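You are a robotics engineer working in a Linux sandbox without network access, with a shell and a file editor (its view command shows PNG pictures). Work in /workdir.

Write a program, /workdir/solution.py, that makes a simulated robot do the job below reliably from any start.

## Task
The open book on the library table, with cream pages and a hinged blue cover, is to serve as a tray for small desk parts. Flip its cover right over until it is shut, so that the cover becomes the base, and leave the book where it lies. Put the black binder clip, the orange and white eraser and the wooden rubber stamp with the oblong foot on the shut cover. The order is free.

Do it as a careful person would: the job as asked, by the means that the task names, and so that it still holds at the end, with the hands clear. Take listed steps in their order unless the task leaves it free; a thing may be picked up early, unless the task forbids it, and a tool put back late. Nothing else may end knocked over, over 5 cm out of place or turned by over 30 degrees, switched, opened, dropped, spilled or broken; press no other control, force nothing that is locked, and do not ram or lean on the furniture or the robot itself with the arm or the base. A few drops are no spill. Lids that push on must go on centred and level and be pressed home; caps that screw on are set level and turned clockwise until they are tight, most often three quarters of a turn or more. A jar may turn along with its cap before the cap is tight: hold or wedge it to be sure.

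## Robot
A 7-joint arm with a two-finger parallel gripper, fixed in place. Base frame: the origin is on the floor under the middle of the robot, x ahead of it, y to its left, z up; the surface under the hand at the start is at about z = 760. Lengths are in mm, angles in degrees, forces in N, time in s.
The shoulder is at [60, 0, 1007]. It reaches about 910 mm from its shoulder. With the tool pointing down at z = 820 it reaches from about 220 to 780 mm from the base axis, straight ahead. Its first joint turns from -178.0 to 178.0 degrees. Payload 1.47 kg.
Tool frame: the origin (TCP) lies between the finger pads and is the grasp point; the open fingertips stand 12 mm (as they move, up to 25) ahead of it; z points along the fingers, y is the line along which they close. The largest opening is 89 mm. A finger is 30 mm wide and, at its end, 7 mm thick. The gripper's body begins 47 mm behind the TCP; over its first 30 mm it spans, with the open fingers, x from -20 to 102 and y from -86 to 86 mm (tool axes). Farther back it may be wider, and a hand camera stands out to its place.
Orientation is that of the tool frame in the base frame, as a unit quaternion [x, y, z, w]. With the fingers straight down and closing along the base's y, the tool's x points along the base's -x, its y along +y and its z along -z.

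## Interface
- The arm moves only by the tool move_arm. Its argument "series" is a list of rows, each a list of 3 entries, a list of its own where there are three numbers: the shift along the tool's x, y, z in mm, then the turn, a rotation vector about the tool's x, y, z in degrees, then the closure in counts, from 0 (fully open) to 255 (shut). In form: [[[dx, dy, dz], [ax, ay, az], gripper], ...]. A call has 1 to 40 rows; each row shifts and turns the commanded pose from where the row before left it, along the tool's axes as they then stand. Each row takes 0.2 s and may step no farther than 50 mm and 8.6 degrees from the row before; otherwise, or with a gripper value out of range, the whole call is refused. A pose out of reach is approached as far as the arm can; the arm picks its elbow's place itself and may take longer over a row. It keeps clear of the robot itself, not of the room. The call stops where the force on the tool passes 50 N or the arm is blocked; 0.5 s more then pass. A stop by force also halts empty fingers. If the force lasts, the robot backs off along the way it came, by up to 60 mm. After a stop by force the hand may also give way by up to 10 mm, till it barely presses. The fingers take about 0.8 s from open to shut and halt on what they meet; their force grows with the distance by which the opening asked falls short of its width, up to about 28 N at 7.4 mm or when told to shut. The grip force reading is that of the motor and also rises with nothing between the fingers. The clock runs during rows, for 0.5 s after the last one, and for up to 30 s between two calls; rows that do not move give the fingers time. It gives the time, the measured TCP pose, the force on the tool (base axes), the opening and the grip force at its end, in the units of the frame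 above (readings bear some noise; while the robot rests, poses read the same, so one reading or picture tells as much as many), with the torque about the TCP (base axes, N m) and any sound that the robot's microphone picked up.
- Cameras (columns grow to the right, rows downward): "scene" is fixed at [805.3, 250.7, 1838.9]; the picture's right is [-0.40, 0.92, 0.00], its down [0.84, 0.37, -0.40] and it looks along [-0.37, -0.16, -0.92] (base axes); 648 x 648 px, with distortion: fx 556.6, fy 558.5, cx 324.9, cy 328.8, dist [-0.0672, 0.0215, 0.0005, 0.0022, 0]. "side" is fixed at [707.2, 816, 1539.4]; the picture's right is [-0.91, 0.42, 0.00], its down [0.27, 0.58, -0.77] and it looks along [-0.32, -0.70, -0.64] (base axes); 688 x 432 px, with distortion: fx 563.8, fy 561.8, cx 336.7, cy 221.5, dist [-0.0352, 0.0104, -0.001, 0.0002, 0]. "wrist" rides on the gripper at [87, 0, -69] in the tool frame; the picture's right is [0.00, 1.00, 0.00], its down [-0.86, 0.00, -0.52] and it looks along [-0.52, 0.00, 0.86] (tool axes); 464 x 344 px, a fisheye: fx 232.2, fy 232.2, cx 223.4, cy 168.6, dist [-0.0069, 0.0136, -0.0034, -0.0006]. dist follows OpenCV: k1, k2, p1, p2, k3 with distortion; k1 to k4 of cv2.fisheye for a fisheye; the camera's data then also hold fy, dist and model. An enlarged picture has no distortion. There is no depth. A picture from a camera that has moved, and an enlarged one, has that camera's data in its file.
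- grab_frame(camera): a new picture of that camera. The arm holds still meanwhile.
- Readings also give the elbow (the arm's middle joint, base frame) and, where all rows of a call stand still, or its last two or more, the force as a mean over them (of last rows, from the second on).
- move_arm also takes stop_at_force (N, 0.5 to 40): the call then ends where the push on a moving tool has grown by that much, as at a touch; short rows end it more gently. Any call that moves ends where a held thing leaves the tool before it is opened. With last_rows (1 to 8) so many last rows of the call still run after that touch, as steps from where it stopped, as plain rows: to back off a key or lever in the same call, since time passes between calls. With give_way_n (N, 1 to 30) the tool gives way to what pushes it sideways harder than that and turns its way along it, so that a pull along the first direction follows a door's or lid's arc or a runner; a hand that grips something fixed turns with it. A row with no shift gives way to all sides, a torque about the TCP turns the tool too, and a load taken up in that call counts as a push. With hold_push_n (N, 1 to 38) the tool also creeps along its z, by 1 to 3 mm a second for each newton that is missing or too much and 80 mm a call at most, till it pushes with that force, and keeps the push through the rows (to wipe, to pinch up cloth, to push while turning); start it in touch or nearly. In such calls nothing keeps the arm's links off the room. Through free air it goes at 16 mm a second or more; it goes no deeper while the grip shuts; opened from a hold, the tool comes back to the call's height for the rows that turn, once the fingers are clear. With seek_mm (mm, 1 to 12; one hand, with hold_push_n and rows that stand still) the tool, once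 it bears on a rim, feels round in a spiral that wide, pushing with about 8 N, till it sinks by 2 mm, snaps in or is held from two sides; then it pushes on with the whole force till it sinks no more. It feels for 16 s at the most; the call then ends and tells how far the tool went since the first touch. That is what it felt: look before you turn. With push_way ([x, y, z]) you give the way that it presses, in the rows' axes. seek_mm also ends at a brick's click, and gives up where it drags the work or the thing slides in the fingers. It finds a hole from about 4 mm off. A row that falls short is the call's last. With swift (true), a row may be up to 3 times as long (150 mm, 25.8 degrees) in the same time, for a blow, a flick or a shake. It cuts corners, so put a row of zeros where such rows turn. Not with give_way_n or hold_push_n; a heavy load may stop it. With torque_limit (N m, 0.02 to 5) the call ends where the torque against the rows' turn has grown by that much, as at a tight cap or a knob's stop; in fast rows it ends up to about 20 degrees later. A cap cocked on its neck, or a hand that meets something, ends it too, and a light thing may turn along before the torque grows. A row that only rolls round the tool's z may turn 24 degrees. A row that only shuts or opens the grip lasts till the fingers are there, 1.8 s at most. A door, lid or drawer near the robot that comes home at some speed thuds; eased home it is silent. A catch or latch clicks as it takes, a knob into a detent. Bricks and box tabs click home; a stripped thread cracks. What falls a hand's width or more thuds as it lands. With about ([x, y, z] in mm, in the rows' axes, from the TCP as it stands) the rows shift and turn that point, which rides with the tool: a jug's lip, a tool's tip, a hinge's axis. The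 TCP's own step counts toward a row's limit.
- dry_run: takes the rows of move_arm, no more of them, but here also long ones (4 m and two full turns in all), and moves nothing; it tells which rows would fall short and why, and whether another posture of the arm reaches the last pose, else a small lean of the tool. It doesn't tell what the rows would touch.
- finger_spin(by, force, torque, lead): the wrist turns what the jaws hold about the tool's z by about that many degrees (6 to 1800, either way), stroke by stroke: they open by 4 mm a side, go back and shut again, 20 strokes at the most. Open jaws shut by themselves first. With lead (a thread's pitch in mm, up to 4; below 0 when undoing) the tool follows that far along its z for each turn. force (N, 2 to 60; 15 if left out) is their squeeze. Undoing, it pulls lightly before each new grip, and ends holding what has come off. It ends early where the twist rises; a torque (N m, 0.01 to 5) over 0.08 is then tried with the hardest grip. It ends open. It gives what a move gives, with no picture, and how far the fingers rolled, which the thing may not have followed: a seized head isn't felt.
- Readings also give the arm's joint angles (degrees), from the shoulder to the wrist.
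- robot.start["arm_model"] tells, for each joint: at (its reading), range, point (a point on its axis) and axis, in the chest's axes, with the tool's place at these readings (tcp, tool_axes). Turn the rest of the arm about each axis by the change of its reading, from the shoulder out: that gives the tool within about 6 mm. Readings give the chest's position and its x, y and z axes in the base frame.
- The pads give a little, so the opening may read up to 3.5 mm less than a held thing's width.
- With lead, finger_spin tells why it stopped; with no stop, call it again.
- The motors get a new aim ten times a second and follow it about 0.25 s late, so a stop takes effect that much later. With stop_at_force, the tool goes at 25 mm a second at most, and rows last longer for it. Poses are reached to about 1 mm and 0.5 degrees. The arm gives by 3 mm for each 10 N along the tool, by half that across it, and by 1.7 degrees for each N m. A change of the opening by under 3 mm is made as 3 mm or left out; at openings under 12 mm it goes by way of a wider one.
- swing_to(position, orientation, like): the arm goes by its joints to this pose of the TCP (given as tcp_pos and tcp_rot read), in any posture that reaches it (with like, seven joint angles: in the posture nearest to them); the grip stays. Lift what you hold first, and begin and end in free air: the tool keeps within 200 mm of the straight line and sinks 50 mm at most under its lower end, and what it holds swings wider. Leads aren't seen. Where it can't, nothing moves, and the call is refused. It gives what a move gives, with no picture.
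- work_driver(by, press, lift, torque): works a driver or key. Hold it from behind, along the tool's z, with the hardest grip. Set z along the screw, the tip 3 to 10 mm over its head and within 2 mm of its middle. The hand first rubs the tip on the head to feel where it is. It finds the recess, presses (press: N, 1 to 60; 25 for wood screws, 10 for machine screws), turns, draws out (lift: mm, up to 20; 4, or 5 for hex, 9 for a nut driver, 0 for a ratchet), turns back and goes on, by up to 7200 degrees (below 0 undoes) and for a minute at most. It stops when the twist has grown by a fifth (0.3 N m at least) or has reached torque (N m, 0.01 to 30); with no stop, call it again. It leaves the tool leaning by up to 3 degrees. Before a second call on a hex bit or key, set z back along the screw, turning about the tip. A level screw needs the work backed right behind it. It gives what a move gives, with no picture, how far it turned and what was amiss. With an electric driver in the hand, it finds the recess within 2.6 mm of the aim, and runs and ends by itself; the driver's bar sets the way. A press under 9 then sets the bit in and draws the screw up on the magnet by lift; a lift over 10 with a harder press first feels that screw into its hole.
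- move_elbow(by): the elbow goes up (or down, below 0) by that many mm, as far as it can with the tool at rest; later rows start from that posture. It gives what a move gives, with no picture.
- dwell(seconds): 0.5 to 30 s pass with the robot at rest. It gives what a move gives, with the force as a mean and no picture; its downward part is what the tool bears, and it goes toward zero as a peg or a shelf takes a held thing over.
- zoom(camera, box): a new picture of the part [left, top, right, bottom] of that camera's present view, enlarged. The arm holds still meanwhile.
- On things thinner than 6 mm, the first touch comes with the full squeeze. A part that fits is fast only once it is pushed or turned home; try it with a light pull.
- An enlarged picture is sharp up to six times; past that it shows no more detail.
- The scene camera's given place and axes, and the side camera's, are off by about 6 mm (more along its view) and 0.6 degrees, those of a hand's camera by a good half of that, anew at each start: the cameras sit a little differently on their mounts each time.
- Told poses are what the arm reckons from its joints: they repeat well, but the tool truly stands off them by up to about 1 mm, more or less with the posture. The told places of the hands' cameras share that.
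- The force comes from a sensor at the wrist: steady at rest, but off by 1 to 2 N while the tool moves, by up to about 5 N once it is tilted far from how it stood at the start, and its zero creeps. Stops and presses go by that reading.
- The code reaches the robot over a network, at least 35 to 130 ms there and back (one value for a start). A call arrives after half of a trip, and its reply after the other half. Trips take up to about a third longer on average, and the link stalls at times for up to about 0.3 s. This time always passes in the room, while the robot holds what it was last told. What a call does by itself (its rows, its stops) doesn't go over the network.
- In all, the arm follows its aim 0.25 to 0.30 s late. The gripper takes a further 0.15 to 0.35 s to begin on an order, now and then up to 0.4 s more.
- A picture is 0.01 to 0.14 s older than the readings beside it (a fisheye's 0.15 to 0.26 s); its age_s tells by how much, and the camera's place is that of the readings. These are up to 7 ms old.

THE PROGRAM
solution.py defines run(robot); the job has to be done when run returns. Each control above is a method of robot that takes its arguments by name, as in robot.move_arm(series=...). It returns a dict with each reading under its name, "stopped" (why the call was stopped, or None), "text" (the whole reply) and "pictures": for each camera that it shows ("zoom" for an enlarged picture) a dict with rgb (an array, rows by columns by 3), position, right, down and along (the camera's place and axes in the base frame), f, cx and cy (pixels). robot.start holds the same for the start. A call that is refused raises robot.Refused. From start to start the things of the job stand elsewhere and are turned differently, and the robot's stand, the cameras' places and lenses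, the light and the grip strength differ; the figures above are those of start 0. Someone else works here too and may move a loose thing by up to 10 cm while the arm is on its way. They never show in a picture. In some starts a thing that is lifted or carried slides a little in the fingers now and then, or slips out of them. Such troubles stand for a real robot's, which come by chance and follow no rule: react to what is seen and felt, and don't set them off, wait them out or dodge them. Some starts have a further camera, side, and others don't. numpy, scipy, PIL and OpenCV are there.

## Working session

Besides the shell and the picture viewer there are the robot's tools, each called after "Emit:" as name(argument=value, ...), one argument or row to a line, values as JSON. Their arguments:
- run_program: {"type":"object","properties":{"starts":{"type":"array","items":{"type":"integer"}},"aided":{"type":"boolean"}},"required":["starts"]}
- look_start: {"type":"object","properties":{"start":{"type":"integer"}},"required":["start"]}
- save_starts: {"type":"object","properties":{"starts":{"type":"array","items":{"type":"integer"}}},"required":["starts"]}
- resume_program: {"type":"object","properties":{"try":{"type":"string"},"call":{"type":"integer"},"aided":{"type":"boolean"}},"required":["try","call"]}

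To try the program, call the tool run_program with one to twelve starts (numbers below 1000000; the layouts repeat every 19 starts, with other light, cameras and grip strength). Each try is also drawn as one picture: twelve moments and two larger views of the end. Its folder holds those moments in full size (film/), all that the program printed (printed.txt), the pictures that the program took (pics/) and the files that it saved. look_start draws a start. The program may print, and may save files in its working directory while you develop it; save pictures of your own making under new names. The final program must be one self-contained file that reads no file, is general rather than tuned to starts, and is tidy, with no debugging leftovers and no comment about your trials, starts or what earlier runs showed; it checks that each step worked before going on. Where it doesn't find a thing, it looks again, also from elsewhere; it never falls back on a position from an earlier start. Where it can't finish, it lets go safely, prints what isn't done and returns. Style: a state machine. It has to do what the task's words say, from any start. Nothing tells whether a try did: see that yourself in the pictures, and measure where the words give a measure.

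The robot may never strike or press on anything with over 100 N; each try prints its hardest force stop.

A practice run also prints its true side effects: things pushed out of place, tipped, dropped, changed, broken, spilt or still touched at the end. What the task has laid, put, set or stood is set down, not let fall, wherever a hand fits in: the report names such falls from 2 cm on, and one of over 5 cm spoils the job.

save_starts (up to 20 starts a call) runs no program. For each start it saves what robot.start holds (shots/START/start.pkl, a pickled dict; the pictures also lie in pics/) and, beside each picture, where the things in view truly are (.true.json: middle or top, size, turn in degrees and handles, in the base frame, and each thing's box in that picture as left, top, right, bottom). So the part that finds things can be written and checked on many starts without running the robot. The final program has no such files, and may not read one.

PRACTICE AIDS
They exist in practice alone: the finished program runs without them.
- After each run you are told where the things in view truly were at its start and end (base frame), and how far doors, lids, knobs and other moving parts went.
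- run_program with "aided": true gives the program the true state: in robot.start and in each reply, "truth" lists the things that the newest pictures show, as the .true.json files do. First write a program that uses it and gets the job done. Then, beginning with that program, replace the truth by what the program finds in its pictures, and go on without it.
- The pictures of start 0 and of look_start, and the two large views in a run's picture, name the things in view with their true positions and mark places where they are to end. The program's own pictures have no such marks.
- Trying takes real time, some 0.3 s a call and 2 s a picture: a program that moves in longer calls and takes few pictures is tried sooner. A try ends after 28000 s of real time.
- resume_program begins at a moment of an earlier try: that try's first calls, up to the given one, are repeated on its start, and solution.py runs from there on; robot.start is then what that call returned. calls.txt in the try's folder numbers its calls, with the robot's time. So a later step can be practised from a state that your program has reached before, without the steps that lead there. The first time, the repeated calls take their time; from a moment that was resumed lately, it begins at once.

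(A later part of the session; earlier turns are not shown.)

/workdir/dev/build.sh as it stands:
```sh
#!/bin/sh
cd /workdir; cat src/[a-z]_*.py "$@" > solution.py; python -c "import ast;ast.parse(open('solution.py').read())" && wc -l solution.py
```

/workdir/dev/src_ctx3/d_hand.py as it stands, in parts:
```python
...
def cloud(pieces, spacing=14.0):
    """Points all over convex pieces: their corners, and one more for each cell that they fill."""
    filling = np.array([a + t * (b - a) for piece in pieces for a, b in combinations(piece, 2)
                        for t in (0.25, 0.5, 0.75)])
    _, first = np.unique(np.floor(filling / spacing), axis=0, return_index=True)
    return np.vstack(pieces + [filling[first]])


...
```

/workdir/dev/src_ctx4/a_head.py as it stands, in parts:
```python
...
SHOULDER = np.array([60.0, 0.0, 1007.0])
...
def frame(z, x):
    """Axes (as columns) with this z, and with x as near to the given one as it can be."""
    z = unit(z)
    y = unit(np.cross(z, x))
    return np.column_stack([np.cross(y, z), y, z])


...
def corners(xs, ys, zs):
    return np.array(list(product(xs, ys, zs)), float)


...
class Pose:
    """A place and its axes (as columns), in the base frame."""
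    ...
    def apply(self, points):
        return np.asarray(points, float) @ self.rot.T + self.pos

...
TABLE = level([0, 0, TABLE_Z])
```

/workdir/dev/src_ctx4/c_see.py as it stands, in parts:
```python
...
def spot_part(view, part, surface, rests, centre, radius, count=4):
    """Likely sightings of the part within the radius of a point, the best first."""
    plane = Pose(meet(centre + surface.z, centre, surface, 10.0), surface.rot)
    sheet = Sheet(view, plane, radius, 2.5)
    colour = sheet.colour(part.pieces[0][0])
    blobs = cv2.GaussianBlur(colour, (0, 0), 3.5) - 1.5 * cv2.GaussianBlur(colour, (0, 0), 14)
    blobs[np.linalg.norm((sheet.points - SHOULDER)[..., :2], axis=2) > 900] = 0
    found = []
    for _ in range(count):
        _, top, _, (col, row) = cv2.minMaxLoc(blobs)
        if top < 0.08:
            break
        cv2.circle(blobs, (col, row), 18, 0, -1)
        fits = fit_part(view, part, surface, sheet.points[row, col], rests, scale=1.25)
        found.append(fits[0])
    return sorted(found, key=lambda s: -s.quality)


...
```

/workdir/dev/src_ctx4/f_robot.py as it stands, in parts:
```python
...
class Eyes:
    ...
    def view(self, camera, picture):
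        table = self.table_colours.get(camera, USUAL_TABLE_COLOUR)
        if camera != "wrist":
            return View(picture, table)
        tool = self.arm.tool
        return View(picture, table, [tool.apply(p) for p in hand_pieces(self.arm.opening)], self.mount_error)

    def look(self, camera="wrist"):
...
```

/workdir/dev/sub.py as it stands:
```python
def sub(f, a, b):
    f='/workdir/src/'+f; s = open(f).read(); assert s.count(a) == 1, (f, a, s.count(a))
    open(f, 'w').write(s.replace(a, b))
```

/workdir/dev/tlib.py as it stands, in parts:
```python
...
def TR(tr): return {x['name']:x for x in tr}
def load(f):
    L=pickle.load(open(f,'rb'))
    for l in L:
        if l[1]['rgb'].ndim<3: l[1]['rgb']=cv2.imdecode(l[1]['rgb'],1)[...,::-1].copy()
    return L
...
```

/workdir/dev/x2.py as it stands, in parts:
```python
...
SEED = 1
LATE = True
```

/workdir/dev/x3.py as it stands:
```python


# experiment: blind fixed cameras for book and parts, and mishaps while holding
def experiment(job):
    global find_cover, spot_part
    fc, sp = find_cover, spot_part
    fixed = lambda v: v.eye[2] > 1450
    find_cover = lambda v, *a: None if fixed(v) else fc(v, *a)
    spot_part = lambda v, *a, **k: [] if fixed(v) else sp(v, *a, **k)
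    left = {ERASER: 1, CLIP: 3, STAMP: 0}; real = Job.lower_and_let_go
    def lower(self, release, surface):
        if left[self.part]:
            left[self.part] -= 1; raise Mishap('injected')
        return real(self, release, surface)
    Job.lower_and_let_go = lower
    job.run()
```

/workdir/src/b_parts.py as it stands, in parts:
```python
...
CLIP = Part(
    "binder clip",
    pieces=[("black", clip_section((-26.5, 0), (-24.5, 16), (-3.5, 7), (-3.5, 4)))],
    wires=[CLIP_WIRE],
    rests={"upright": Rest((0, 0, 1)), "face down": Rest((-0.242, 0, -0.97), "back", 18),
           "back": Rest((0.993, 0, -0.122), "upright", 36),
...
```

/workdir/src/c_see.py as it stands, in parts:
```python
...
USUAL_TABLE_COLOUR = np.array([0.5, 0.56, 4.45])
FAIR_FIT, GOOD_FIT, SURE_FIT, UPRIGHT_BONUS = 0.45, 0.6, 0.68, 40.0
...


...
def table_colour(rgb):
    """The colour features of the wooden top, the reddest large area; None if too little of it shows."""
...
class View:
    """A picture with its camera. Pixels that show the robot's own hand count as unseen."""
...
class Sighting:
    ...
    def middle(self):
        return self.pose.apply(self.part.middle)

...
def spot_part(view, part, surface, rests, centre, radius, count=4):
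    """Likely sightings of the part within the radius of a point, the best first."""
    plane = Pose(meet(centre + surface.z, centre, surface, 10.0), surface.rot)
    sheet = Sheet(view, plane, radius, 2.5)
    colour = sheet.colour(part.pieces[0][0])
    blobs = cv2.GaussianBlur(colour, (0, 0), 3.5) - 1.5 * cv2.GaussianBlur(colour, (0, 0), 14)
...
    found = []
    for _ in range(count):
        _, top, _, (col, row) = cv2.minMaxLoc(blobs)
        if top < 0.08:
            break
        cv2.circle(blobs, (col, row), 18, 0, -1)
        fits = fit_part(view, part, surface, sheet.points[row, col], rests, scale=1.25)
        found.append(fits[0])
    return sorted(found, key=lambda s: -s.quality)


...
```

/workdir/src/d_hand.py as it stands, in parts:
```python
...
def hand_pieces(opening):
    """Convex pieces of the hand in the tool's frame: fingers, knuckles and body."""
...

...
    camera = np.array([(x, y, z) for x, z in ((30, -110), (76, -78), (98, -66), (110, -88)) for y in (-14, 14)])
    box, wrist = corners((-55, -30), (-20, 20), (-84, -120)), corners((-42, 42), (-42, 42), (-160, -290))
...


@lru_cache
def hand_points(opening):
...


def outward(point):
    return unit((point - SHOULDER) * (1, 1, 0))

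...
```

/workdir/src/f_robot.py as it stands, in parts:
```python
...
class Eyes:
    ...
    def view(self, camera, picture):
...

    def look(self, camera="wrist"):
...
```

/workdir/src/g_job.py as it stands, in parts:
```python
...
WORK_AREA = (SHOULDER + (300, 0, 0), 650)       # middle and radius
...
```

```bash
cd /workdir/dev && grep -n "900" ../src/c_see.py && python - <<'E'
from sub import sub
s=open('/workdir/src/d_hand.py').read()
if 'def whole_hand' not in s:
    sub('d_hand.py','''@lru_cache
def hand_points(opening):
    """The whole hand, with its camera, the box on its other side and the wrist, as points in the tool's frame."""
    camera = np.array([(x, y, z) for x, z in ((30, -110), (76, -78), (98, -66), (110, -88)) for y in (-14, 14)])
    box, wrist = corners((-55, -30), (-20, 20), (-84, -120)), corners((-42, 42), (-42, 42), (-160, -290))
    return cloud(hand_pieces(opening) + [camera, box, wrist])
''','''def whole_hand(opening):
    """The hand's pieces, with its camera, the box on its other side and the wrist."""
    camera = np.array([(x, y, z) for x, z in ((30, -110), (76, -78), (98, -66), (110, -88)) for y in (-14, 14)])
    box, wrist = corners((-55, -30), (-20, 20), (-84, -120)), corners((-42, 42), (-42, 42), (-160, -290))
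    return hand_pieces(opening) + [camera, box, wrist]


@lru_cache
def hand_points(opening):
    return cloud(whole_hand(opening))
''')
    sub('f_robot.py','''        table = self.table_colours.get(camera, USUAL_TABLE_COLOUR)
        if camera != "wrist":
            return View(picture, table)
        tool = self.arm.tool
        return View(picture, table, [tool.apply(p) for p in hand_pieces(self.arm.opening)], self.mount_error)
''','''        table, tool, opening = self.table_colours.get(camera, USUAL_TABLE_COLOUR), self.arm.tool, self.arm.opening
        if camera == "wrist":
            return View(picture, table, [tool.apply(piece) for piece in hand_pieces(opening)], self.mount_error)
        padded = [piece + 12 * np.sign(piece - piece.mean(0)) for piece in whole_hand(opening)]
        return View(picture, table, [tool.apply(piece) for piece in padded])
''')
    sub('c_see.py','''    blobs[np.linalg.norm((sheet.points - SHOULDER)[..., :2], axis=2) > 900] = 0
''','''    reach = np.linalg.norm((sheet.points - SHOULDER)[..., :2], axis=2)
    blobs[(reach < NEAREST) | (reach > FARTHEST)] = 0
''')
    sub('c_see.py','''FAIR_FIT, GOOD_FIT, SURE_FIT, UPRIGHT_BONUS = 0.45, 0.6, 0.68, 40.0
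''','''FAIR_FIT, GOOD_FIT, SURE_FIT, UPRIGHT_BONUS = 0.45, 0.6, 0.68, 40.0
NEAREST, FARTHEST = 230.0, 900.0    # parts are looked for between these distances from the shoulder
''')
E
cat > t24.py <<'E'
from tlib import *
res=Counter()
for d in sorted(glob.glob(sys.argv[1])):
    for k,(tag,pic,tr,o,p,R,m) in enumerate(load(d)):
        T=TR(tr)
        if tag!='scene' or 'binder clip' not in T or T['binder clip']['centre'][2]>800: continue
        tab=table_colour(pic['rgb']); tool=Pose(p,R); out=[]
        for masked in (0,1):
            v=View(pic,tab,[tool.apply(q+12*np.sign(q-q.mean(0))) for q in whole_hand(o)] if masked else [])
            f=spot_part(v,CLIP,TABLE,['upright'],*WORK_AREA)
            kind='none' if not f or f[0].quality<GOOD_FIT else 'ok' if np.linalg.norm((f[0].middle-T['binder clip']['centre'])[:2])<45 else 'FALSE'
            res[masked,kind]+=1; out.append((kind,f and f[0].middle[:2].round().tolist(),f and round(f[0].quality,2)))
        if out[1][0]!='ok' or out[0][0]!='ok': print(d.split('/')[-2],k,T['binder clip']['centre'][:2],out)
print(sorted(res.items()))
E
(python t24.py '/workdir/runs/021_*/log.pkl' > /tmp/a.txt & python t24.py '/workdir/runs/018_*/log.pkl' > /tmp/b.txt; wait); cat /tmp/a.txt /tmp/b.txt
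```

```text
385:    blobs[np.linalg.norm((sheet.points - SHOULDER)[..., :2], axis=2) > 900] = 0
021_start50 13 [641.0, -49.0] [('FALSE', [279.0, 482.0], 0.69), ('ok', [666.0, -19.0], 0.66)]
021_start50 26 [641.0, -49.0] [('FALSE', [284.0, 473.0], 0.68), ('ok', [666.0, -19.0], 0.67)]
021_start52 13 [520.0, 164.0] [('FALSE', [490.0, 89.0], 0.72), ('none', [868.0, 222.0], 0.39)]
021_start52 21 [520.0, 164.0] [('FALSE', [482.0, 96.0], 0.74), ('none', [870.0, 221.0], 0.39)]
021_start53 13 [525.0, 71.0] [('FALSE', [393.0, 58.0], 0.68), ('none', [722.0, 599.0], 0.35)]
021_start53 21 [525.0, 71.0] [('FALSE', [385.0, 73.0], 0.67), ('none', [726.0, 595.0], 0.34)]
021_start55 0 [523.0, 197.0] [('FALSE', [350.0, 439.0], 0.7), ('none', [854.0, 306.0], 0.41)]
021_start55 1 [523.0, 197.0] [('FALSE', [248.0, 415.0], 0.77), ('none', [854.0, 306.0], 0.41)]
021_start55 13 [523.0, 197.0] [('FALSE', [532.0, 326.0], 0.63), ('none', [503.0, 216.0], 0.49)]
021_start55 21 [523.0, 197.0] [('FALSE', [526.0, 325.0], 0.66), ('ok', [487.0, 198.0], 0.66)]
021_start60 13 [502.0, 217.0] [('none', [279.0, 420.0], 0.56), ('none', [498.0, 228.0], 0.58)]
021_start67 21 [552.0, 70.0] [('FALSE', [769.0, 549.0], 0.7), ('ok', [585.0, 65.0], 0.66)]
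021_start67 29 [571.0, 201.0] [('FALSE', [770.0, 547.0], 0.66), ('none', [908.0, 257.0], 0.39)]
[((0, 'FALSE'), 12), ((0, 'none'), 1), ((0, 'ok'), 38), ((1, 'none'), 9), ((1, 'ok'), 42)]
018_start38 22 [745.0, -38.0] [('FALSE', [583.0, 197.0], 0.76), ('ok', [751.0, -18.0], 0.75)]
018_start38 36 [734.0, 49.0] [('none', [724.0, 129.0], 0.57), ('none', [385.0, 293.0], 0.42)]
018_start38 39 [734.0, 49.0] [('FALSE', [584.0, 197.0], 0.76), ('ok', [748.0, 71.0], 0.73)]
018_start39 0 [738.0, -7.0] [('none', [743.0, -4.0], 0.5), ('none', [743.0, -4.0], 0.5)]
018_start39 1 [738.0, -7.0] [('none', [859.0, 287.0], 0.41), ('none', [736.0, -17.0], 0.51)]
018_start39 19 [738.0, -7.0] [('FALSE', [523.0, 608.0], 0.82), ('none', [743.0, -4.0], 0.5)]
018_start41 30 [502.0, 216.0] [('FALSE', [259.0, 495.0], 0.7), ('ok', [478.0, 187.0], 0.7)]
018_start42 0 [660.0, 148.0] [('FALSE', [652.0, 194.0], 0.71), ('FALSE', [652.0, 194.0], 0.71)]
018_start42 1 [660.0, 148.0] [('FALSE', [652.0, 194.0], 0.71), ('FALSE', [652.0, 194.0], 0.71)]
018_start42 13 [660.0, 148.0] [('FALSE', [652.0, 194.0], 0.7), ('FALSE', [652.0, 194.0], 0.7)]
018_start42 19 [660.0, 148.0] [('FALSE', [652.0, 194.0], 0.69), ('FALSE', [652.0, 194.0], 0.69)]
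018_start42 22 [660.0, 148.0] [('FALSE', [652.0, 194.0], 0.69), ('FALSE', [652.0, 194.0], 0.69)]
018_start42 30 [660.0, 148.0] [('FALSE', [652.0, 194.0], 0.69), ('FALSE', [652.0, 194.0], 0.69)]
018_start42 38 [660.0, 148.0] [('FALSE', [652.0, 194.0], 0.69), ('FALSE', [652.0, 194.0], 0.69)]
018_start43 1 [568.0, -36.0] [('FALSE', [-75.0, 340.0], 0.7), ('ok', [558.0, -29.0], 0.66)]
018_start43 13 [568.0, -36.0] [('FALSE', [199.0, 422.0], 0.68), ('ok', [563.0, -36.0], 0.62)]
018_start43 19 [568.0, -36.0] [('FALSE', [766.0, 76.0], 0.96), ('none', [842.0, 197.0], 0.44)]
018_start43 22 [568.0, -36.0] [('FALSE', [207.0, 415.0], 0.7), ('ok', [558.0, -29.0], 0.63)]
018_start43 40 [568.0, -36.0] [('FALSE', [207.0, 418.0], 0.71), ('ok', [558.0, -29.0], 0.64)]
018_start43 50 [582.0, 206.0] [('none', [524.0, 214.0], 0.43), ('none', [842.0, 197.0], 0.45)]
[((0, 'FALSE'), 16), ((0, 'none'), 4), ((0, 'ok'), 25), ((1, 'FALSE'), 7), ((1, 'none'), 6), ((1, 'ok'), 32)]
```

```bash
cd /workdir; dev/build.sh; awk 'length>120' solution.py; cp solution.py dev/final_v2.py
```

```text
1669 solution.py
```

Emit:
run_program(
  starts=[112,113,114,115,116,117,118,119,120,121,122,123],
  aided=false,
)

```text
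start 112: the program ran to its end; ended at 162 s after 96 calls; force stops 0; side effects: none; picture: runs/027_start112/film.png
truly, at the start (base frame, mm): book cover middle [354.0, 481.0, 883.0], turned to 185.0 degrees (shut 0.0, open 185.0); binder clip middle [522.0, 197.0, 768.0], turned -76.0 degrees; eraser middle [774.0, 34.0, 766.0], turned -78.0 degrees; rubber stamp middle [582.0, 272.0, 799.0], turned 68.0 degrees
truly, at the end (base frame, mm): book cover middle [451.0, 385.0, 882.0], turned to -0.0 degrees (shut 0.0, open 185.0); binder clip middle [414.0, 347.0, 902.0], turned -135.0 degrees; eraser middle [492.0, 427.0, 878.0], turned -46.0 degrees; rubber stamp middle [458.0, 390.0, 921.0], turned 136.0 degrees; book middle [446.0, 386.0, 869.0], turned -46.0 degrees; lid middle [408.0, 373.0, 847.0], turned -45.0 degrees; biscuit tin middle [408.0, 373.0, 802.0], turned -45.0 degrees
truly, parts that move: book cover turns from 0 (shut) to 185 (open) degrees: 185 at the start, -0 to 185 on the way, -0 at the end; kitchen scale tare button slides from 0 (shut) to 2 (open) mm: -0 at the start, -0 to -0 on the way, -0 at the end; kettle switch turns from 0 (shut) to 14 (open) degrees: 0 at the start, 0 to 0 on the way, 0 at the end
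GRIP: the eraser was not between the fingers
Done: the book is shut, with all three parts on it.

start 113: the program ran to its end; ended at 163 s after 100 calls; force stops 0; side effects: none; picture: runs/027_start113/film.png
truly, at the start (base frame, mm): book cover middle [354.0, 410.0, 883.0], turned to 185.0 degrees (shut 0.0, open 185.0); binder clip middle [740.0, -59.0, 768.0], turned 79.0 degrees; eraser middle [584.0, 235.0, 766.0], turned -24.0 degrees; rubber stamp middle [614.0, 45.0, 799.0], turned -74.0 degrees; book middle [446.0, 316.0, 870.0], turned -45.0 degrees; lid middle [408.0, 302.0, 848.0], turned -45.0 degrees; biscuit tin middle [408.0, 302.0, 802.0], turned -45.0 degrees
truly, at the end (base frame, mm): book cover middle [451.0, 314.0, 882.0], turned to -0.0 degrees (shut 0.0, open 185.0); binder clip middle [414.0, 279.0, 901.0], turned 45.0 degrees; eraser middle [492.0, 357.0, 878.0], turned -46.0 degrees; rubber stamp middle [461.0, 321.0, 920.0], turned -43.0 degrees; book middle [447.0, 315.0, 869.0], turned -46.0 degrees; lid middle [408.0, 302.0, 847.0], turned -45.0 degrees; biscuit tin middle [408.0, 302.0, 802.0], turned -45.0 degrees
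truly, parts that move: book cover turns from 0 (shut) to 185 (open) degrees: 185 at the start, -0 to 185 on the way, -0 at the end; kitchen scale tare button slides from 0 (shut) to 2 (open) mm: -0 at the start, -0 to -0 on the way, -0 at the end; kettle switch turns from 0 (shut) to 14 (open) degrees: 0 at the start, 0 to 0 on the way, 0 at the end
GRIP: the eraser was not between the fingers
Done: the book is shut, with all three parts on it.

start 114: the program ran to its end; ended at 151 s after 88 calls; force stops 0; side effects: none; picture: runs/027_start114/film.png
truly, at the start (base frame, mm): book cover middle [390.0, 375.0, 883.0], turned to 185.0 degrees (shut 0.0, open 185.0); binder clip middle [745.0, -38.0, 768.0], turned -167.0 degrees; eraser middle [626.0, -43.0, 766.0], turned -17.0 degrees; rubber stamp middle [763.0, -211.0, 799.0], turned 118.0 degrees
truly, at the end (base frame, mm): book cover middle [486.0, 279.0, 882.0], turned to -0.0 degrees (shut 0.0, open 185.0); binder clip middle [451.0, 243.0, 901.0], turned -135.0 degrees; eraser middle [526.0, 320.0, 878.0], turned -46.0 degrees; rubber stamp middle [495.0, 284.0, 921.0], turned 134.0 degrees; book middle [482.0, 280.0, 869.0], turned -46.0 degrees; lid middle [443.0, 267.0, 847.0], turned -45.0 degrees; biscuit tin middle [443.0, 267.0, 802.0], turned -45.0 degrees
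truly, parts that move: book cover turns from 0 (shut) to 185 (open) degrees: 185 at the start, -0 to 185 on the way, -0 at the end; kitchen scale tare button slides from 0 (shut) to 2 (open) mm: -0 at the start, -0 to -0 on the way, -0 at the end; kettle switch turns from 0 (shut) to 14 (open) degrees: 0 at the start, 0 to 0 on the way, 0 at the end
Done: the book is shut, with all three parts on it.

start 115: the program ran to its end; ended at 156 s after 89 calls; force stops 0; side effects: none; picture: runs/027_start115/film.png
truly, at the start (base frame, mm): book cover middle [354.0, 481.0, 883.0], turned to 185.0 degrees (shut 0.0, open 185.0); binder clip middle [738.0, -7.0, 768.0], turned 64.0 degrees; eraser middle [486.0, 114.0, 766.0], turned -164.0 degrees; rubber stamp middle [521.0, 260.0, 799.0], turned 23.0 degrees
truly, at the end (base frame, mm): book cover middle [451.0, 385.0, 882.0], turned to -0.0 degrees (shut 0.0, open 185.0); binder clip middle [414.0, 350.0, 901.0], turned 45.0 degrees; eraser middle [490.0, 426.0, 878.0], turned 134.0 degrees; rubber stamp middle [459.0, 391.0, 921.0], turned 137.0 degrees; book middle [446.0, 386.0, 869.0], turned -46.0 degrees; lid middle [408.0, 373.0, 847.0], turned -45.0 degrees; biscuit tin middle [408.0, 373.0, 802.0], turned -45.0 degrees
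truly, parts that move: book cover turns from 0 (shut) to 185 (open) degrees: 185 at the start, -0 to 185 on the way, -0 at the end; left table drawer slides from 0 (shut) to 281 (open) mm: 0 at the start, 0 to 0 on the way, 0 at the end; kitchen scale tare button slides from 0 (shut) to 2 (open) mm: -0 at the start, -0 to -0 on the way, -0 at the end; kettle switch turns from 0 (shut) to 14 (open) degrees: 0 at the start, 0 to 0 on the way, 0 at the end
Done: the book is shut, with all three parts on it.

start 116: the program ran to its end; ended at 203 s after 121 calls; force stops 0; side effects: none; picture: runs/027_start116/film.png
truly, at the start (base frame, mm): book cover middle [425.0, 410.0, 883.0], turned to 185.0 degrees (shut 0.0, open 185.0); binder clip middle [717.0, -58.0, 768.0], turned -149.0 degrees; eraser middle [561.0, 173.0, 766.0], turned 66.0 degrees; rubber stamp middle [840.0, 44.0, 799.0], turned -12.0 degrees
truly, at the end (base frame, mm): book cover middle [522.0, 314.0, 882.0], turned to -0.0 degrees (shut 0.0, open 185.0); binder clip middle [485.0, 276.0, 902.0], turned -135.0 degrees; eraser middle [552.0, 342.0, 881.0], turned -46.0 degrees; rubber stamp middle [530.0, 318.0, 921.0], turned -44.0 degrees; book middle [517.0, 315.0, 869.0], turned -46.0 degrees; lid middle [479.0, 302.0, 847.0], turned -45.0 degrees; biscuit tin middle [479.0, 302.0, 802.0], turned -45.0 degrees
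truly, parts that move: book cover turns from 0 (shut) to 185 (open) degrees: 185 at the start, -0 to 185 on the way, -0 at the end; left table drawer slides from 0 (shut) to 281 (open) mm: 0 at the start, 0 to 0 on the way, 0 at the end; kitchen scale tare button slides from 0 (shut) to 2 (open) mm: -0 at the start, -0 to -0 on the way, -0 at the end; kettle switch turns from 0 (shut) to 14 (open) degrees: 0 at the start, 0 to 0 on the way, 0 at the end
GRIP: the eraser was not between the fingers
CARRY: the part slipped out of the fingers
Done: the book is shut, with all three parts on it.

start 117: the program ran to its end; ended at 164 s after 89 calls; force stops 0; side effects: none; picture: runs/027_start117/film.png
truly, at the start (base frame, mm): book cover middle [319.0, 446.0, 883.0], turned to 185.0 degrees (shut 0.0, open 185.0); binder clip middle [502.0, 217.0, 768.0], turned -28.0 degrees; eraser middle [743.0, 45.0, 766.0], turned 152.0 degrees; rubber stamp middle [665.0, -10.0, 799.0], turned -15.0 degrees; book middle [411.0, 351.0, 870.0], turned -45.0 degrees; lid middle [373.0, 337.0, 848.0], turned -45.0 degrees
truly, at the end (base frame, mm): book cover middle [416.0, 350.0, 882.0], turned to -0.0 degrees (shut 0.0, open 185.0); binder clip middle [378.0, 312.0, 902.0], turned -136.0 degrees; eraser middle [455.0, 391.0, 878.0], turned 134.0 degrees; rubber stamp middle [423.0, 352.0, 921.0], turned -45.0 degrees; book middle [411.0, 351.0, 869.0], turned -46.0 degrees; lid middle [373.0, 337.0, 847.0], turned -45.0 degrees; biscuit tin middle [373.0, 337.0, 802.0], turned -45.0 degrees
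truly, parts that move: book cover turns from 0 (shut) to 185 (open) degrees: 185 at the start, -0 to 185 on the way, -0 at the end; kitchen scale tare button slides from 0 (shut) to 2 (open) mm: -0 at the start, -0 to -0 on the way, -0 at the end; kettle switch turns from 0 (shut) to 14 (open) degrees: 0 at the start, 0 to 0 on the way, 0 at the end
Done: the book is shut, with all three parts on it.

start 118: the program ran to its end; ended at 173 s after 93 calls; force stops 0; side effects: none; picture: runs/027_start118/film.png
truly, at the start (base frame, mm): book cover middle [354.0, 410.0, 883.0], turned to 185.0 degrees (shut 0.0, open 185.0); binder clip middle [660.0, 148.0, 768.0], turned -168.0 degrees; eraser middle [671.0, -49.0, 766.0], turned -98.0 degrees; rubber stamp middle [816.0, -1.0, 799.0], turned 6.0 degrees
truly, at the end (base frame, mm): book cover middle [451.0, 314.0, 882.0], turned to -0.0 degrees (shut 0.0, open 185.0); binder clip middle [412.0, 275.0, 902.0], turned 45.0 degrees; eraser middle [489.0, 352.0, 879.0], turned 134.0 degrees; rubber stamp middle [459.0, 317.0, 921.0], turned -46.0 degrees; book middle [446.0, 315.0, 869.0], turned -46.0 degrees; lid middle [408.0, 302.0, 847.0], turned -45.0 degrees; biscuit tin middle [408.0, 302.0, 802.0], turned -45.0 degrees
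truly, parts that move: book cover turns from 0 (shut) to 185 (open) degrees: 185 at the start, -0 to 185 on the way, -0 at the end; left table drawer slides from 0 (shut) to 281 (open) mm: 0 at the start, 0 to 0 on the way, 0 at the end; kitchen scale tare button slides from 0 (shut) to 2 (open) mm: -0 at the start, -0 to -0 on the way, -0 at the end; kettle switch turns from 0 (shut) to 14 (open) degrees: 0 at the start, 0 to 0 on the way, 0 at the end
Done: the book is shut, with all three parts on it.

start 119: the program ran to its end; ended at 164 s after 94 calls; force stops 0; side effects: none; picture: runs/027_start119/film.png
truly, at the start (base frame, mm): book cover middle [354.0, 410.0, 883.0], turned to 185.0 degrees (shut 0.0, open 185.0); binder clip middle [568.0, -36.0, 768.0], turned -38.0 degrees; eraser middle [662.0, 46.0, 766.0], turned 142.0 degrees; rubber stamp middle [870.0, -92.0, 799.0], turned 1.0 degrees
truly, at the end (base frame, mm): book cover middle [451.0, 314.0, 882.0], turned to -0.0 degrees (shut 0.0, open 185.0); binder clip middle [413.0, 280.0, 901.0], turned -135.0 degrees; eraser middle [490.0, 358.0, 878.0], turned 134.0 degrees; rubber stamp middle [452.0, 313.0, 923.0], turned -47.0 degrees; book middle [447.0, 315.0, 869.0], turned -46.0 degrees; lid middle [408.0, 302.0, 847.0], turned -45.0 degrees; biscuit tin middle [408.0, 302.0, 802.0], turned -45.0 degrees
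truly, parts that move: book cover turns from 0 (shut) to 185 (open) degrees: 185 at the start, -0 to 185 on the way, -0 at the end; left table drawer slides from 0 (shut) to 281 (open) mm: 0 at the start, 0 to 0 on the way, 0 at the end; kitchen scale tare button slides from 0 (shut) to 2 (open) mm: -0 at the start, -0 to -0 on the way, -0 at the end; kettle switch turns from 0 (shut) to 14 (open) degrees: 0 at the start, 0 to 0 on the way, 0 at the end
Done: the book is shut, with all three parts on it.

start 120: the program ran to its end; ended at 161 s after 91 calls; force stops 0; side effects: none; picture: runs/027_start120/film.png
truly, at the start (base frame, mm): book cover middle [354.0, 339.0, 883.0], turned to 185.0 degrees (shut 0.0, open 185.0); binder clip middle [636.0, -169.0, 768.0], turned 1.0 degrees; eraser middle [591.0, -10.0, 766.0], turned -33.0 degrees; rubber stamp middle [803.0, -107.0, 799.0], turned -69.0 degrees
truly, at the end (base frame, mm): book cover middle [451.0, 243.0, 882.0], turned to -0.0 degrees (shut 0.0, open 185.0); binder clip middle [415.0, 206.0, 901.0], turned 45.0 degrees; eraser middle [492.0, 284.0, 878.0], turned -46.0 degrees; rubber stamp middle [458.0, 248.0, 921.0], turned -46.0 degrees; book middle [447.0, 244.0, 869.0], turned -46.0 degrees; lid middle [408.0, 231.0, 847.0], turned -45.0 degrees; biscuit tin middle [408.0, 231.0, 802.0], turned -45.0 degrees
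truly, parts that move: book cover turns from 0 (shut) to 185 (open) degrees: 185 at the start, -0 to 185 on the way, -0 at the end; kitchen scale tare button slides from 0 (shut) to 2 (open) mm: -0 at the start, -0 to -0 on the way, -0 at the end; middle table drawer slides from 0 (shut) to 281 (open) mm: 0 at the start, 0 to 0 on the way, 0 at the end; left table drawer slides from 0 (shut) to 281 (open) mm: 0 at the start, 0 to 0 on the way, 0 at the end; kettle switch turns from 0 (shut) to 14 (open) degrees: 0 at the start, 0 to 0 on the way, 0 at the end
Done: the book is shut, with all three parts on it.

start 121: the program ran to its end; ended at 148 s after 88 calls; force stops 0; side effects: none; picture: runs/027_start121/film.png
truly, at the start (base frame, mm): book cover middle [354.0, 410.0, 883.0], turned to 185.0 degrees (shut 0.0, open 185.0); binder clip middle [508.0, 40.0, 768.0], turned -174.0 degrees; eraser middle [806.0, 7.0, 766.0], turned 87.0 degrees; rubber stamp middle [706.0, -139.0, 799.0], turned -103.0 degrees
truly, at the end (base frame, mm): book cover middle [451.0, 314.0, 882.0], turned to -0.0 degrees (shut 0.0, open 185.0); binder clip middle [412.0, 280.0, 902.0], turned 45.0 degrees; eraser middle [492.0, 356.0, 878.0], turned 134.0 degrees; rubber stamp middle [460.0, 321.0, 921.0], turned -46.0 degrees; book middle [446.0, 315.0, 869.0], turned -46.0 degrees; lid middle [408.0, 302.0, 847.0], turned -45.0 degrees; biscuit tin middle [408.0, 302.0, 802.0], turned -45.0 degrees
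truly, parts that move: book cover turns from 0 (shut) to 185 (open) degrees: 185 at the start, -0 to 185 on the way, -0 at the end; kitchen scale tare button slides from 0 (shut) to 2 (open) mm: -0 at the start, -0 to -0 on the way, -0 at the end; kettle switch turns from 0 (shut) to 14 (open) degrees: 0 at the start, 0 to 0 on the way, 0 at the end
Done: the book is shut, with all three parts on it.

start 122: the program ran to its end; ended at 181 s after 103 calls; force stops 0; side effects: none; picture: runs/027_start122/film.png
truly, at the start (base frame, mm): book cover middle [319.0, 446.0, 883.0], turned to 185.0 degrees (shut 0.0, open 185.0); binder clip middle [705.0, -6.0, 768.0], turned -41.0 degrees; eraser middle [582.0, 270.0, 766.0], turned -112.0 degrees; rubber stamp middle [586.0, -81.0, 799.0], turned 128.0 degrees
truly, at the end (base frame, mm): book cover middle [416.0, 350.0, 882.0], turned to -0.0 degrees (shut 0.0, open 185.0); binder clip middle [379.0, 311.0, 902.0], turned -136.0 degrees; eraser middle [456.0, 390.0, 878.0], turned 134.0 degrees; rubber stamp middle [426.0, 353.0, 921.0], turned 133.0 degrees; book middle [411.0, 351.0, 869.0], turned -46.0 degrees; lid middle [373.0, 337.0, 847.0], turned -45.0 degrees; biscuit tin middle [373.0, 337.0, 802.0], turned -45.0 degrees
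truly, parts that move: book cover turns from 0 (shut) to 185 (open) degrees: 185 at the start, -0 to 185 on the way, -0 at the end; kitchen scale tare button slides from 0 (shut) to 2 (open) mm: -0 at the start, -0 to -0 on the way, -0 at the end
GRIP: the eraser was not between the fingers
Done: the book is shut, with all three parts on it.

start 123: the program ran to its end; ended at 167 s after 102 calls; force stops 0; side effects: none; picture: runs/027_start123/film.png
truly, at the start (base frame, mm): book cover middle [354.0, 410.0, 883.0], turned to 185.0 degrees (shut 0.0, open 185.0); binder clip middle [678.0, -41.0, 768.0], turned -158.0 degrees; eraser middle [562.0, 183.0, 766.0], turned 14.0 degrees; rubber stamp middle [603.0, 96.0, 799.0], turned -54.0 degrees; book middle [446.0, 316.0, 870.0], turned -45.0 degrees; lid middle [408.0, 302.0, 848.0], turned -45.0 degrees
truly, at the end (base frame, mm): book cover middle [451.0, 314.0, 882.0], turned to -0.0 degrees (shut 0.0, open 185.0); binder clip middle [414.0, 277.0, 902.0], turned -135.0 degrees; eraser middle [492.0, 355.0, 878.0], turned -46.0 degrees; rubber stamp middle [458.0, 318.0, 921.0], turned -45.0 degrees; book middle [446.0, 315.0, 869.0], turned -46.0 degrees; lid middle [408.0, 302.0, 847.0], turned -45.0 degrees; biscuit tin middle [408.0, 302.0, 802.0], turned -45.0 degrees
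truly, parts that move: book cover turns from 0 (shut) to 185 (open) degrees: 185 at the start, -0 to 185 on the way, -0 at the end; kitchen scale tare button slides from 0 (shut) to 2 (open) mm: -0 at the start, -0 to -0 on the way, -0 at the end
GRIP: the binder clip was not between the fingers
Done: the book is shut, with all three parts on it.
```

```bash
cd /workdir; cat > dev/t25.py <<'E'
# for unaided runs: the hover picture and the picture at the grip, for grips that were given up
import sys,glob,json,cv2,numpy as np,os
rows=[]
for r in sys.argv[1:]:
    fs=[f for f in sorted(glob.glob(f'/workdir/runs/{r}/pics/*.png')) if 'wrist' in f or 'scene' in f]
    J=[json.load(open(f[:-4]+'.json')) for f in fs]
    for k in range(2,len(fs)-1):
        if 'wrist' in fs[k] and 'wrist' in fs[k+1] and J[k]['position'][2]<935 and J[k+1]['position'][2]>1040 and int(os.path.basename(fs[k+1])[:3])-int(os.path.basename(fs[k])[:3])<9 and k>7:
            ims=[cv2.resize(cv2.imread(f),(348,258)) for f in fs[k-1:k+2]]
            cv2.putText(ims[0],r+' '+os.path.basename(fs[k]),(3,15),0,0.5,(0,255,255)); rows.append(np.hstack(ims)); print(r,os.path.basename(fs[k]))
cv2.imwrite('/workdir/pics/c5_a.png',np.vstack(rows))
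E
python dev/t25.py 027_start112 027_start113 027_start116 027_start122 027_start123
```

```text
027_start112 045_wrist.png
027_start113 046_wrist.png
027_start116 049_wrist.png
027_start116 089_wrist.png
027_start122 049_wrist.png
027_start123 073_wrist.png
```

View /workdir/pics/c5_a.png

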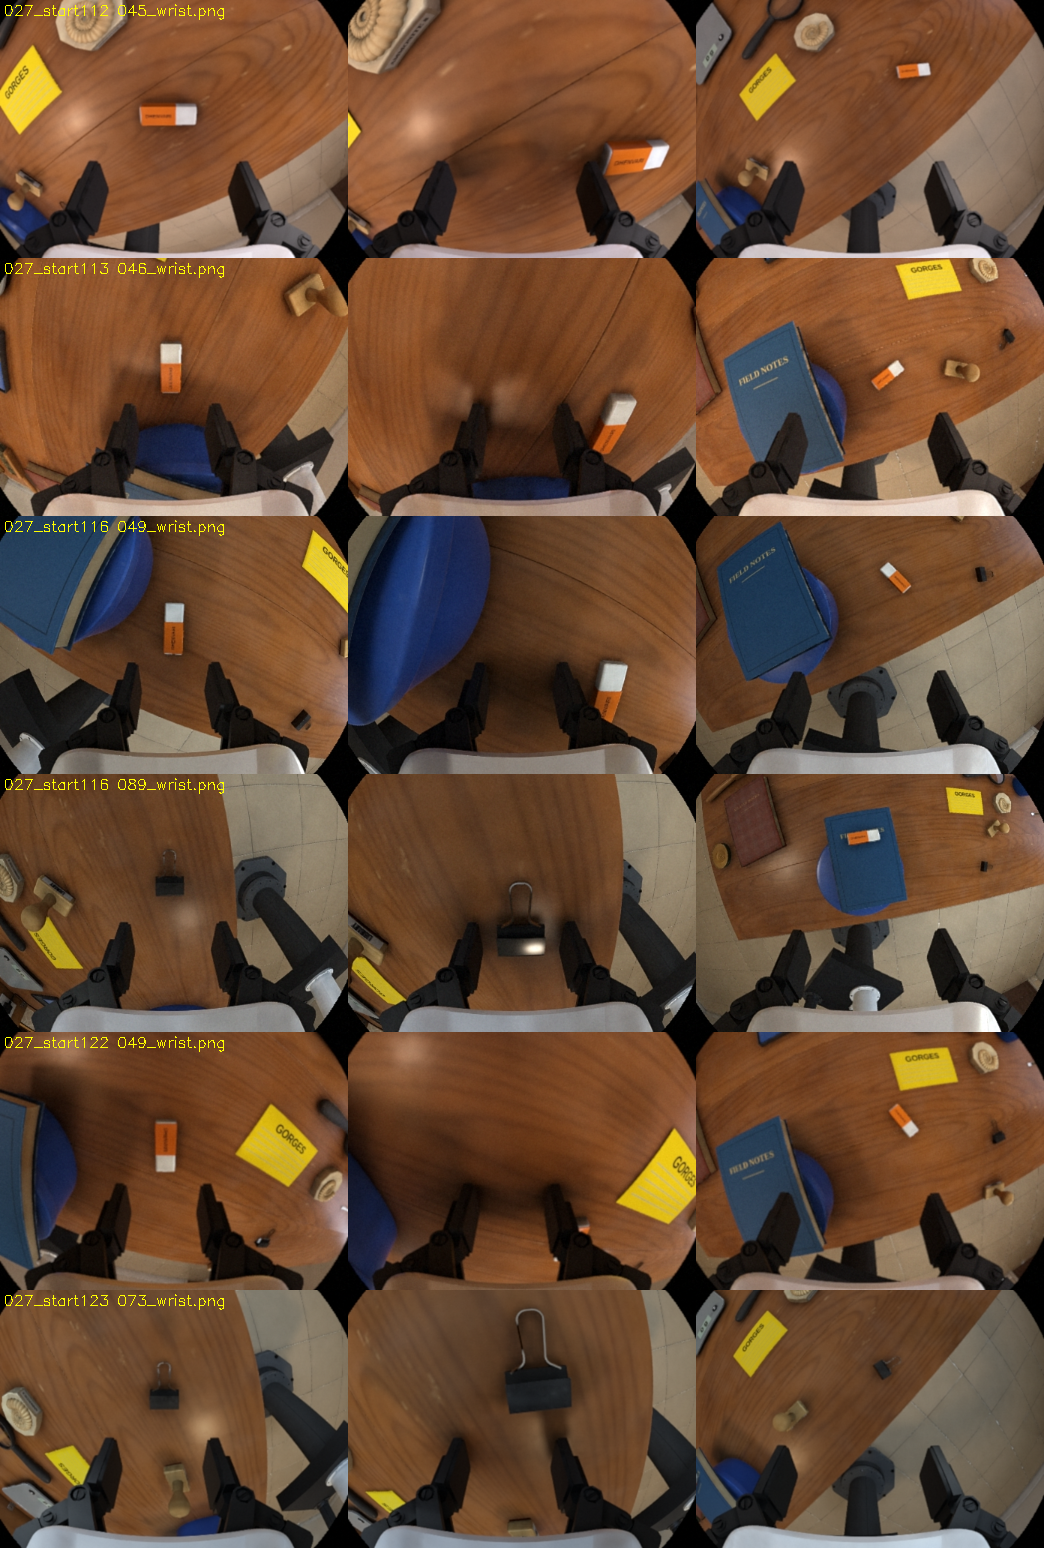

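View /workdir/runs/027_start116/film.png

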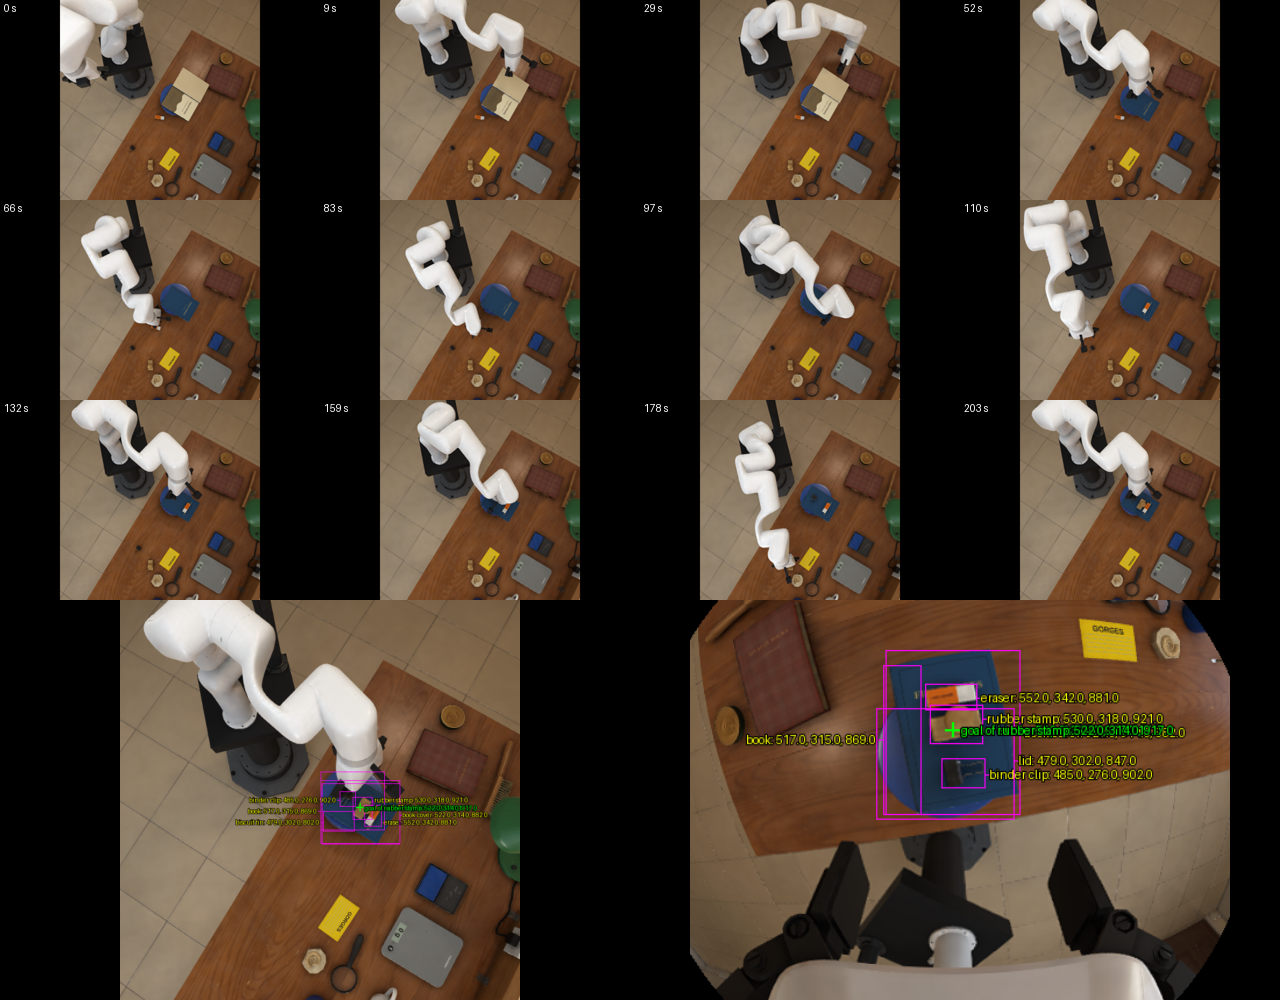

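```bash
cd /workdir; sed -i 's/left = {ERASER: 1, CLIP: 3, STAMP: 0}/left = {ERASER: 1, CLIP: 1, STAMP: 1}/' dev/x3.py; dev/build.sh dev/hook.py dev/x3.py
```

```text
1751 solution.py
```

Emit:
run_program(
  starts=[68,69,70],
  aided=true,
)

```text
start 68: the program ran to its end; ended at 308 s after 183 calls; force stops 0; side effects: none; picture: runs/028_start68/film.png
truly, at the start (base frame, mm): book cover middle [354.0, 410.0, 883.0], turned to 185.0 degrees (shut 0.0, open 185.0); binder clip middle [618.0, 111.0, 768.0], turned 154.0 degrees; eraser middle [568.0, 233.0, 766.0], turned -136.0 degrees; rubber stamp middle [515.0, 149.0, 799.0], turned 81.0 degrees; book middle [446.0, 316.0, 870.0], turned -45.0 degrees; lid middle [408.0, 302.0, 848.0], turned -45.0 degrees
truly, at the end (base frame, mm): book cover middle [451.0, 314.0, 882.0], turned to -0.0 degrees (shut 0.0, open 185.0); binder clip middle [414.0, 277.0, 902.0], turned 45.0 degrees; eraser middle [491.0, 356.0, 878.0], turned 134.0 degrees; rubber stamp middle [460.0, 318.0, 921.0], turned 139.0 degrees; book middle [446.0, 315.0, 869.0], turned -46.0 degrees; lid middle [408.0, 302.0, 847.0], turned -45.0 degrees; biscuit tin middle [408.0, 302.0, 802.0], turned -45.0 degrees
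truly, parts that move: book cover turns from 0 (shut) to 185 (open) degrees: 185 at the start, -0 to 185 on the way, -0 at the end; left table drawer slides from 0 (shut) to 281 (open) mm: 0 at the start, 0 to 0 on the way, 0 at the end; kitchen scale tare button slides from 0 (shut) to 2 (open) mm: -0 at the start, -0 to -0 on the way, -0 at the end
SET_DOWN: injected
GRIP: the binder clip was not between the fingers
SET_DOWN: injected
SET_DOWN: injected
Done: the book is shut, with all three parts on it.
pr fb ca sh in fp ai ai gr ca se re in fp ai ai gr ca se in fp ai ai gr fp ai ai gr ca se re in fp ai ai gr ca se in fp ai ai gr ca se re in fp ai ai gr ca se in

start 69: the program ran to its end; ended at 289 s after 179 calls; force stops 0; side effects: none; picture: runs/028_start69/film.png
truly, at the start (base frame, mm): book cover middle [425.0, 410.0, 883.0], turned to 185.0 degrees (shut 0.0, open 185.0); binder clip middle [641.0, -49.0, 768.0], turned 150.0 degrees; eraser middle [783.0, -47.0, 766.0], turned 88.0 degrees; rubber stamp middle [618.0, 211.0, 799.0], turned 98.0 degrees; book middle [517.0, 316.0, 870.0], turned -45.0 degrees; lid middle [479.0, 302.0, 848.0], turned -45.0 degrees; biscuit tin middle [479.0, 302.0, 802.0], turned -45.0 degrees
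truly, at the end (base frame, mm): book cover middle [522.0, 314.0, 882.0], turned to -0.0 degrees (shut 0.0, open 185.0); binder clip middle [482.0, 278.0, 902.0], turned 45.0 degrees; eraser middle [562.0, 354.0, 878.0], turned 135.0 degrees; rubber stamp middle [528.0, 320.0, 921.0], turned 135.0 degrees; book middle [517.0, 315.0, 869.0], turned -46.0 degrees; lid middle [479.0, 302.0, 847.0], turned -45.0 degrees; biscuit tin middle [479.0, 302.0, 802.0], turned -45.0 degrees
truly, parts that move: book cover turns from 0 (shut) to 185 (open) degrees: 185 at the start, -0 to 185 on the way, -0 at the end; kitchen scale tare button slides from 0 (shut) to 2 (open) mm: -0 at the start, -0 to -0 on the way, -0 at the end; kettle switch turns from 0 (shut) to 14 (open) degrees: 0 at the start, 0 to 0 on the way, 0 at the end
SET_DOWN: injected
SET_DOWN: injected
SET_DOWN: injected
Done: the book is shut, with all three parts on it.
pr fb ca sh in fp ai ai gr ca se re in fp ai ai gr ca se in fp ai ai gr ca se re in fp ai ai gr ca se in fp ai ai gr ca se re in fp ai ai gr ca se in

start 70: the program ran to its end; ended at 307 s after 182 calls; force stops 0; side effects: none; picture: runs/028_start70/film.png
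truly, at the start (base frame, mm): book cover middle [284.0, 410.0, 883.0], turned to 185.0 degrees (shut 0.0, open 185.0); binder clip middle [533.0, -82.0, 768.0], turned 147.0 degrees; eraser middle [462.0, 62.0, 766.0], turned 157.0 degrees; rubber stamp middle [644.0, -158.0, 799.0], turned 125.0 degrees; book middle [375.0, 316.0, 870.0], turned -45.0 degrees; lid middle [337.0, 302.0, 848.0], turned -45.0 degrees; biscuit tin middle [337.0, 302.0, 802.0], turned -45.0 degrees
truly, at the end (base frame, mm): book cover middle [380.0, 314.0, 882.0], turned to -0.0 degrees (shut 0.0, open 185.0); binder clip middle [342.0, 278.0, 902.0], turned 46.0 degrees; eraser middle [420.0, 356.0, 878.0], turned 135.0 degrees; rubber stamp middle [389.0, 318.0, 921.0], turned 132.0 degrees; book middle [376.0, 315.0, 869.0], turned -46.0 degrees; lid middle [337.0, 302.0, 847.0], turned -45.0 degrees; biscuit tin middle [337.0, 302.0, 802.0], turned -45.0 degrees
truly, parts that move: book cover turns from 0 (shut) to 185 (open) degrees: 185 at the start, -0 to 185 on the way, -0 at the end; left table drawer slides from 0 (shut) to 281 (open) mm: 0 at the start, 0 to 0 on the way, 0 at the end; kitchen scale tare button slides from 0 (shut) to 2 (open) mm: -0 at the start, -0 to -0 on the way, -0 at the end; middle table drawer slides from 0 (shut) to 281 (open) mm: 0 at the start, 0 to 0 on the way, 0 at the end; desk lamp switch slides from 0 (shut) to 2 (open) mm: -0 at the start, -0 to -0 on the way, -0 at the end
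SET_DOWN: injected
SET_DOWN: injected
SET_DOWN: injected
Done: the book is shut, with all three parts on it.
pr fb ca sh in fp ai ai gr ca se re in fp ai ai gr ca se in fp ai ai gr ca se re in fp ai ai gr ca se in fp ai ai gr ca se re in fp ai ai gr ca se in
```

```bash
cd /workdir; sed -i 's/^LATE = True/LATE = False/' dev/x2.py; dev/build.sh dev/hook.py dev/x2.py
```

```text
1758 solution.py
```

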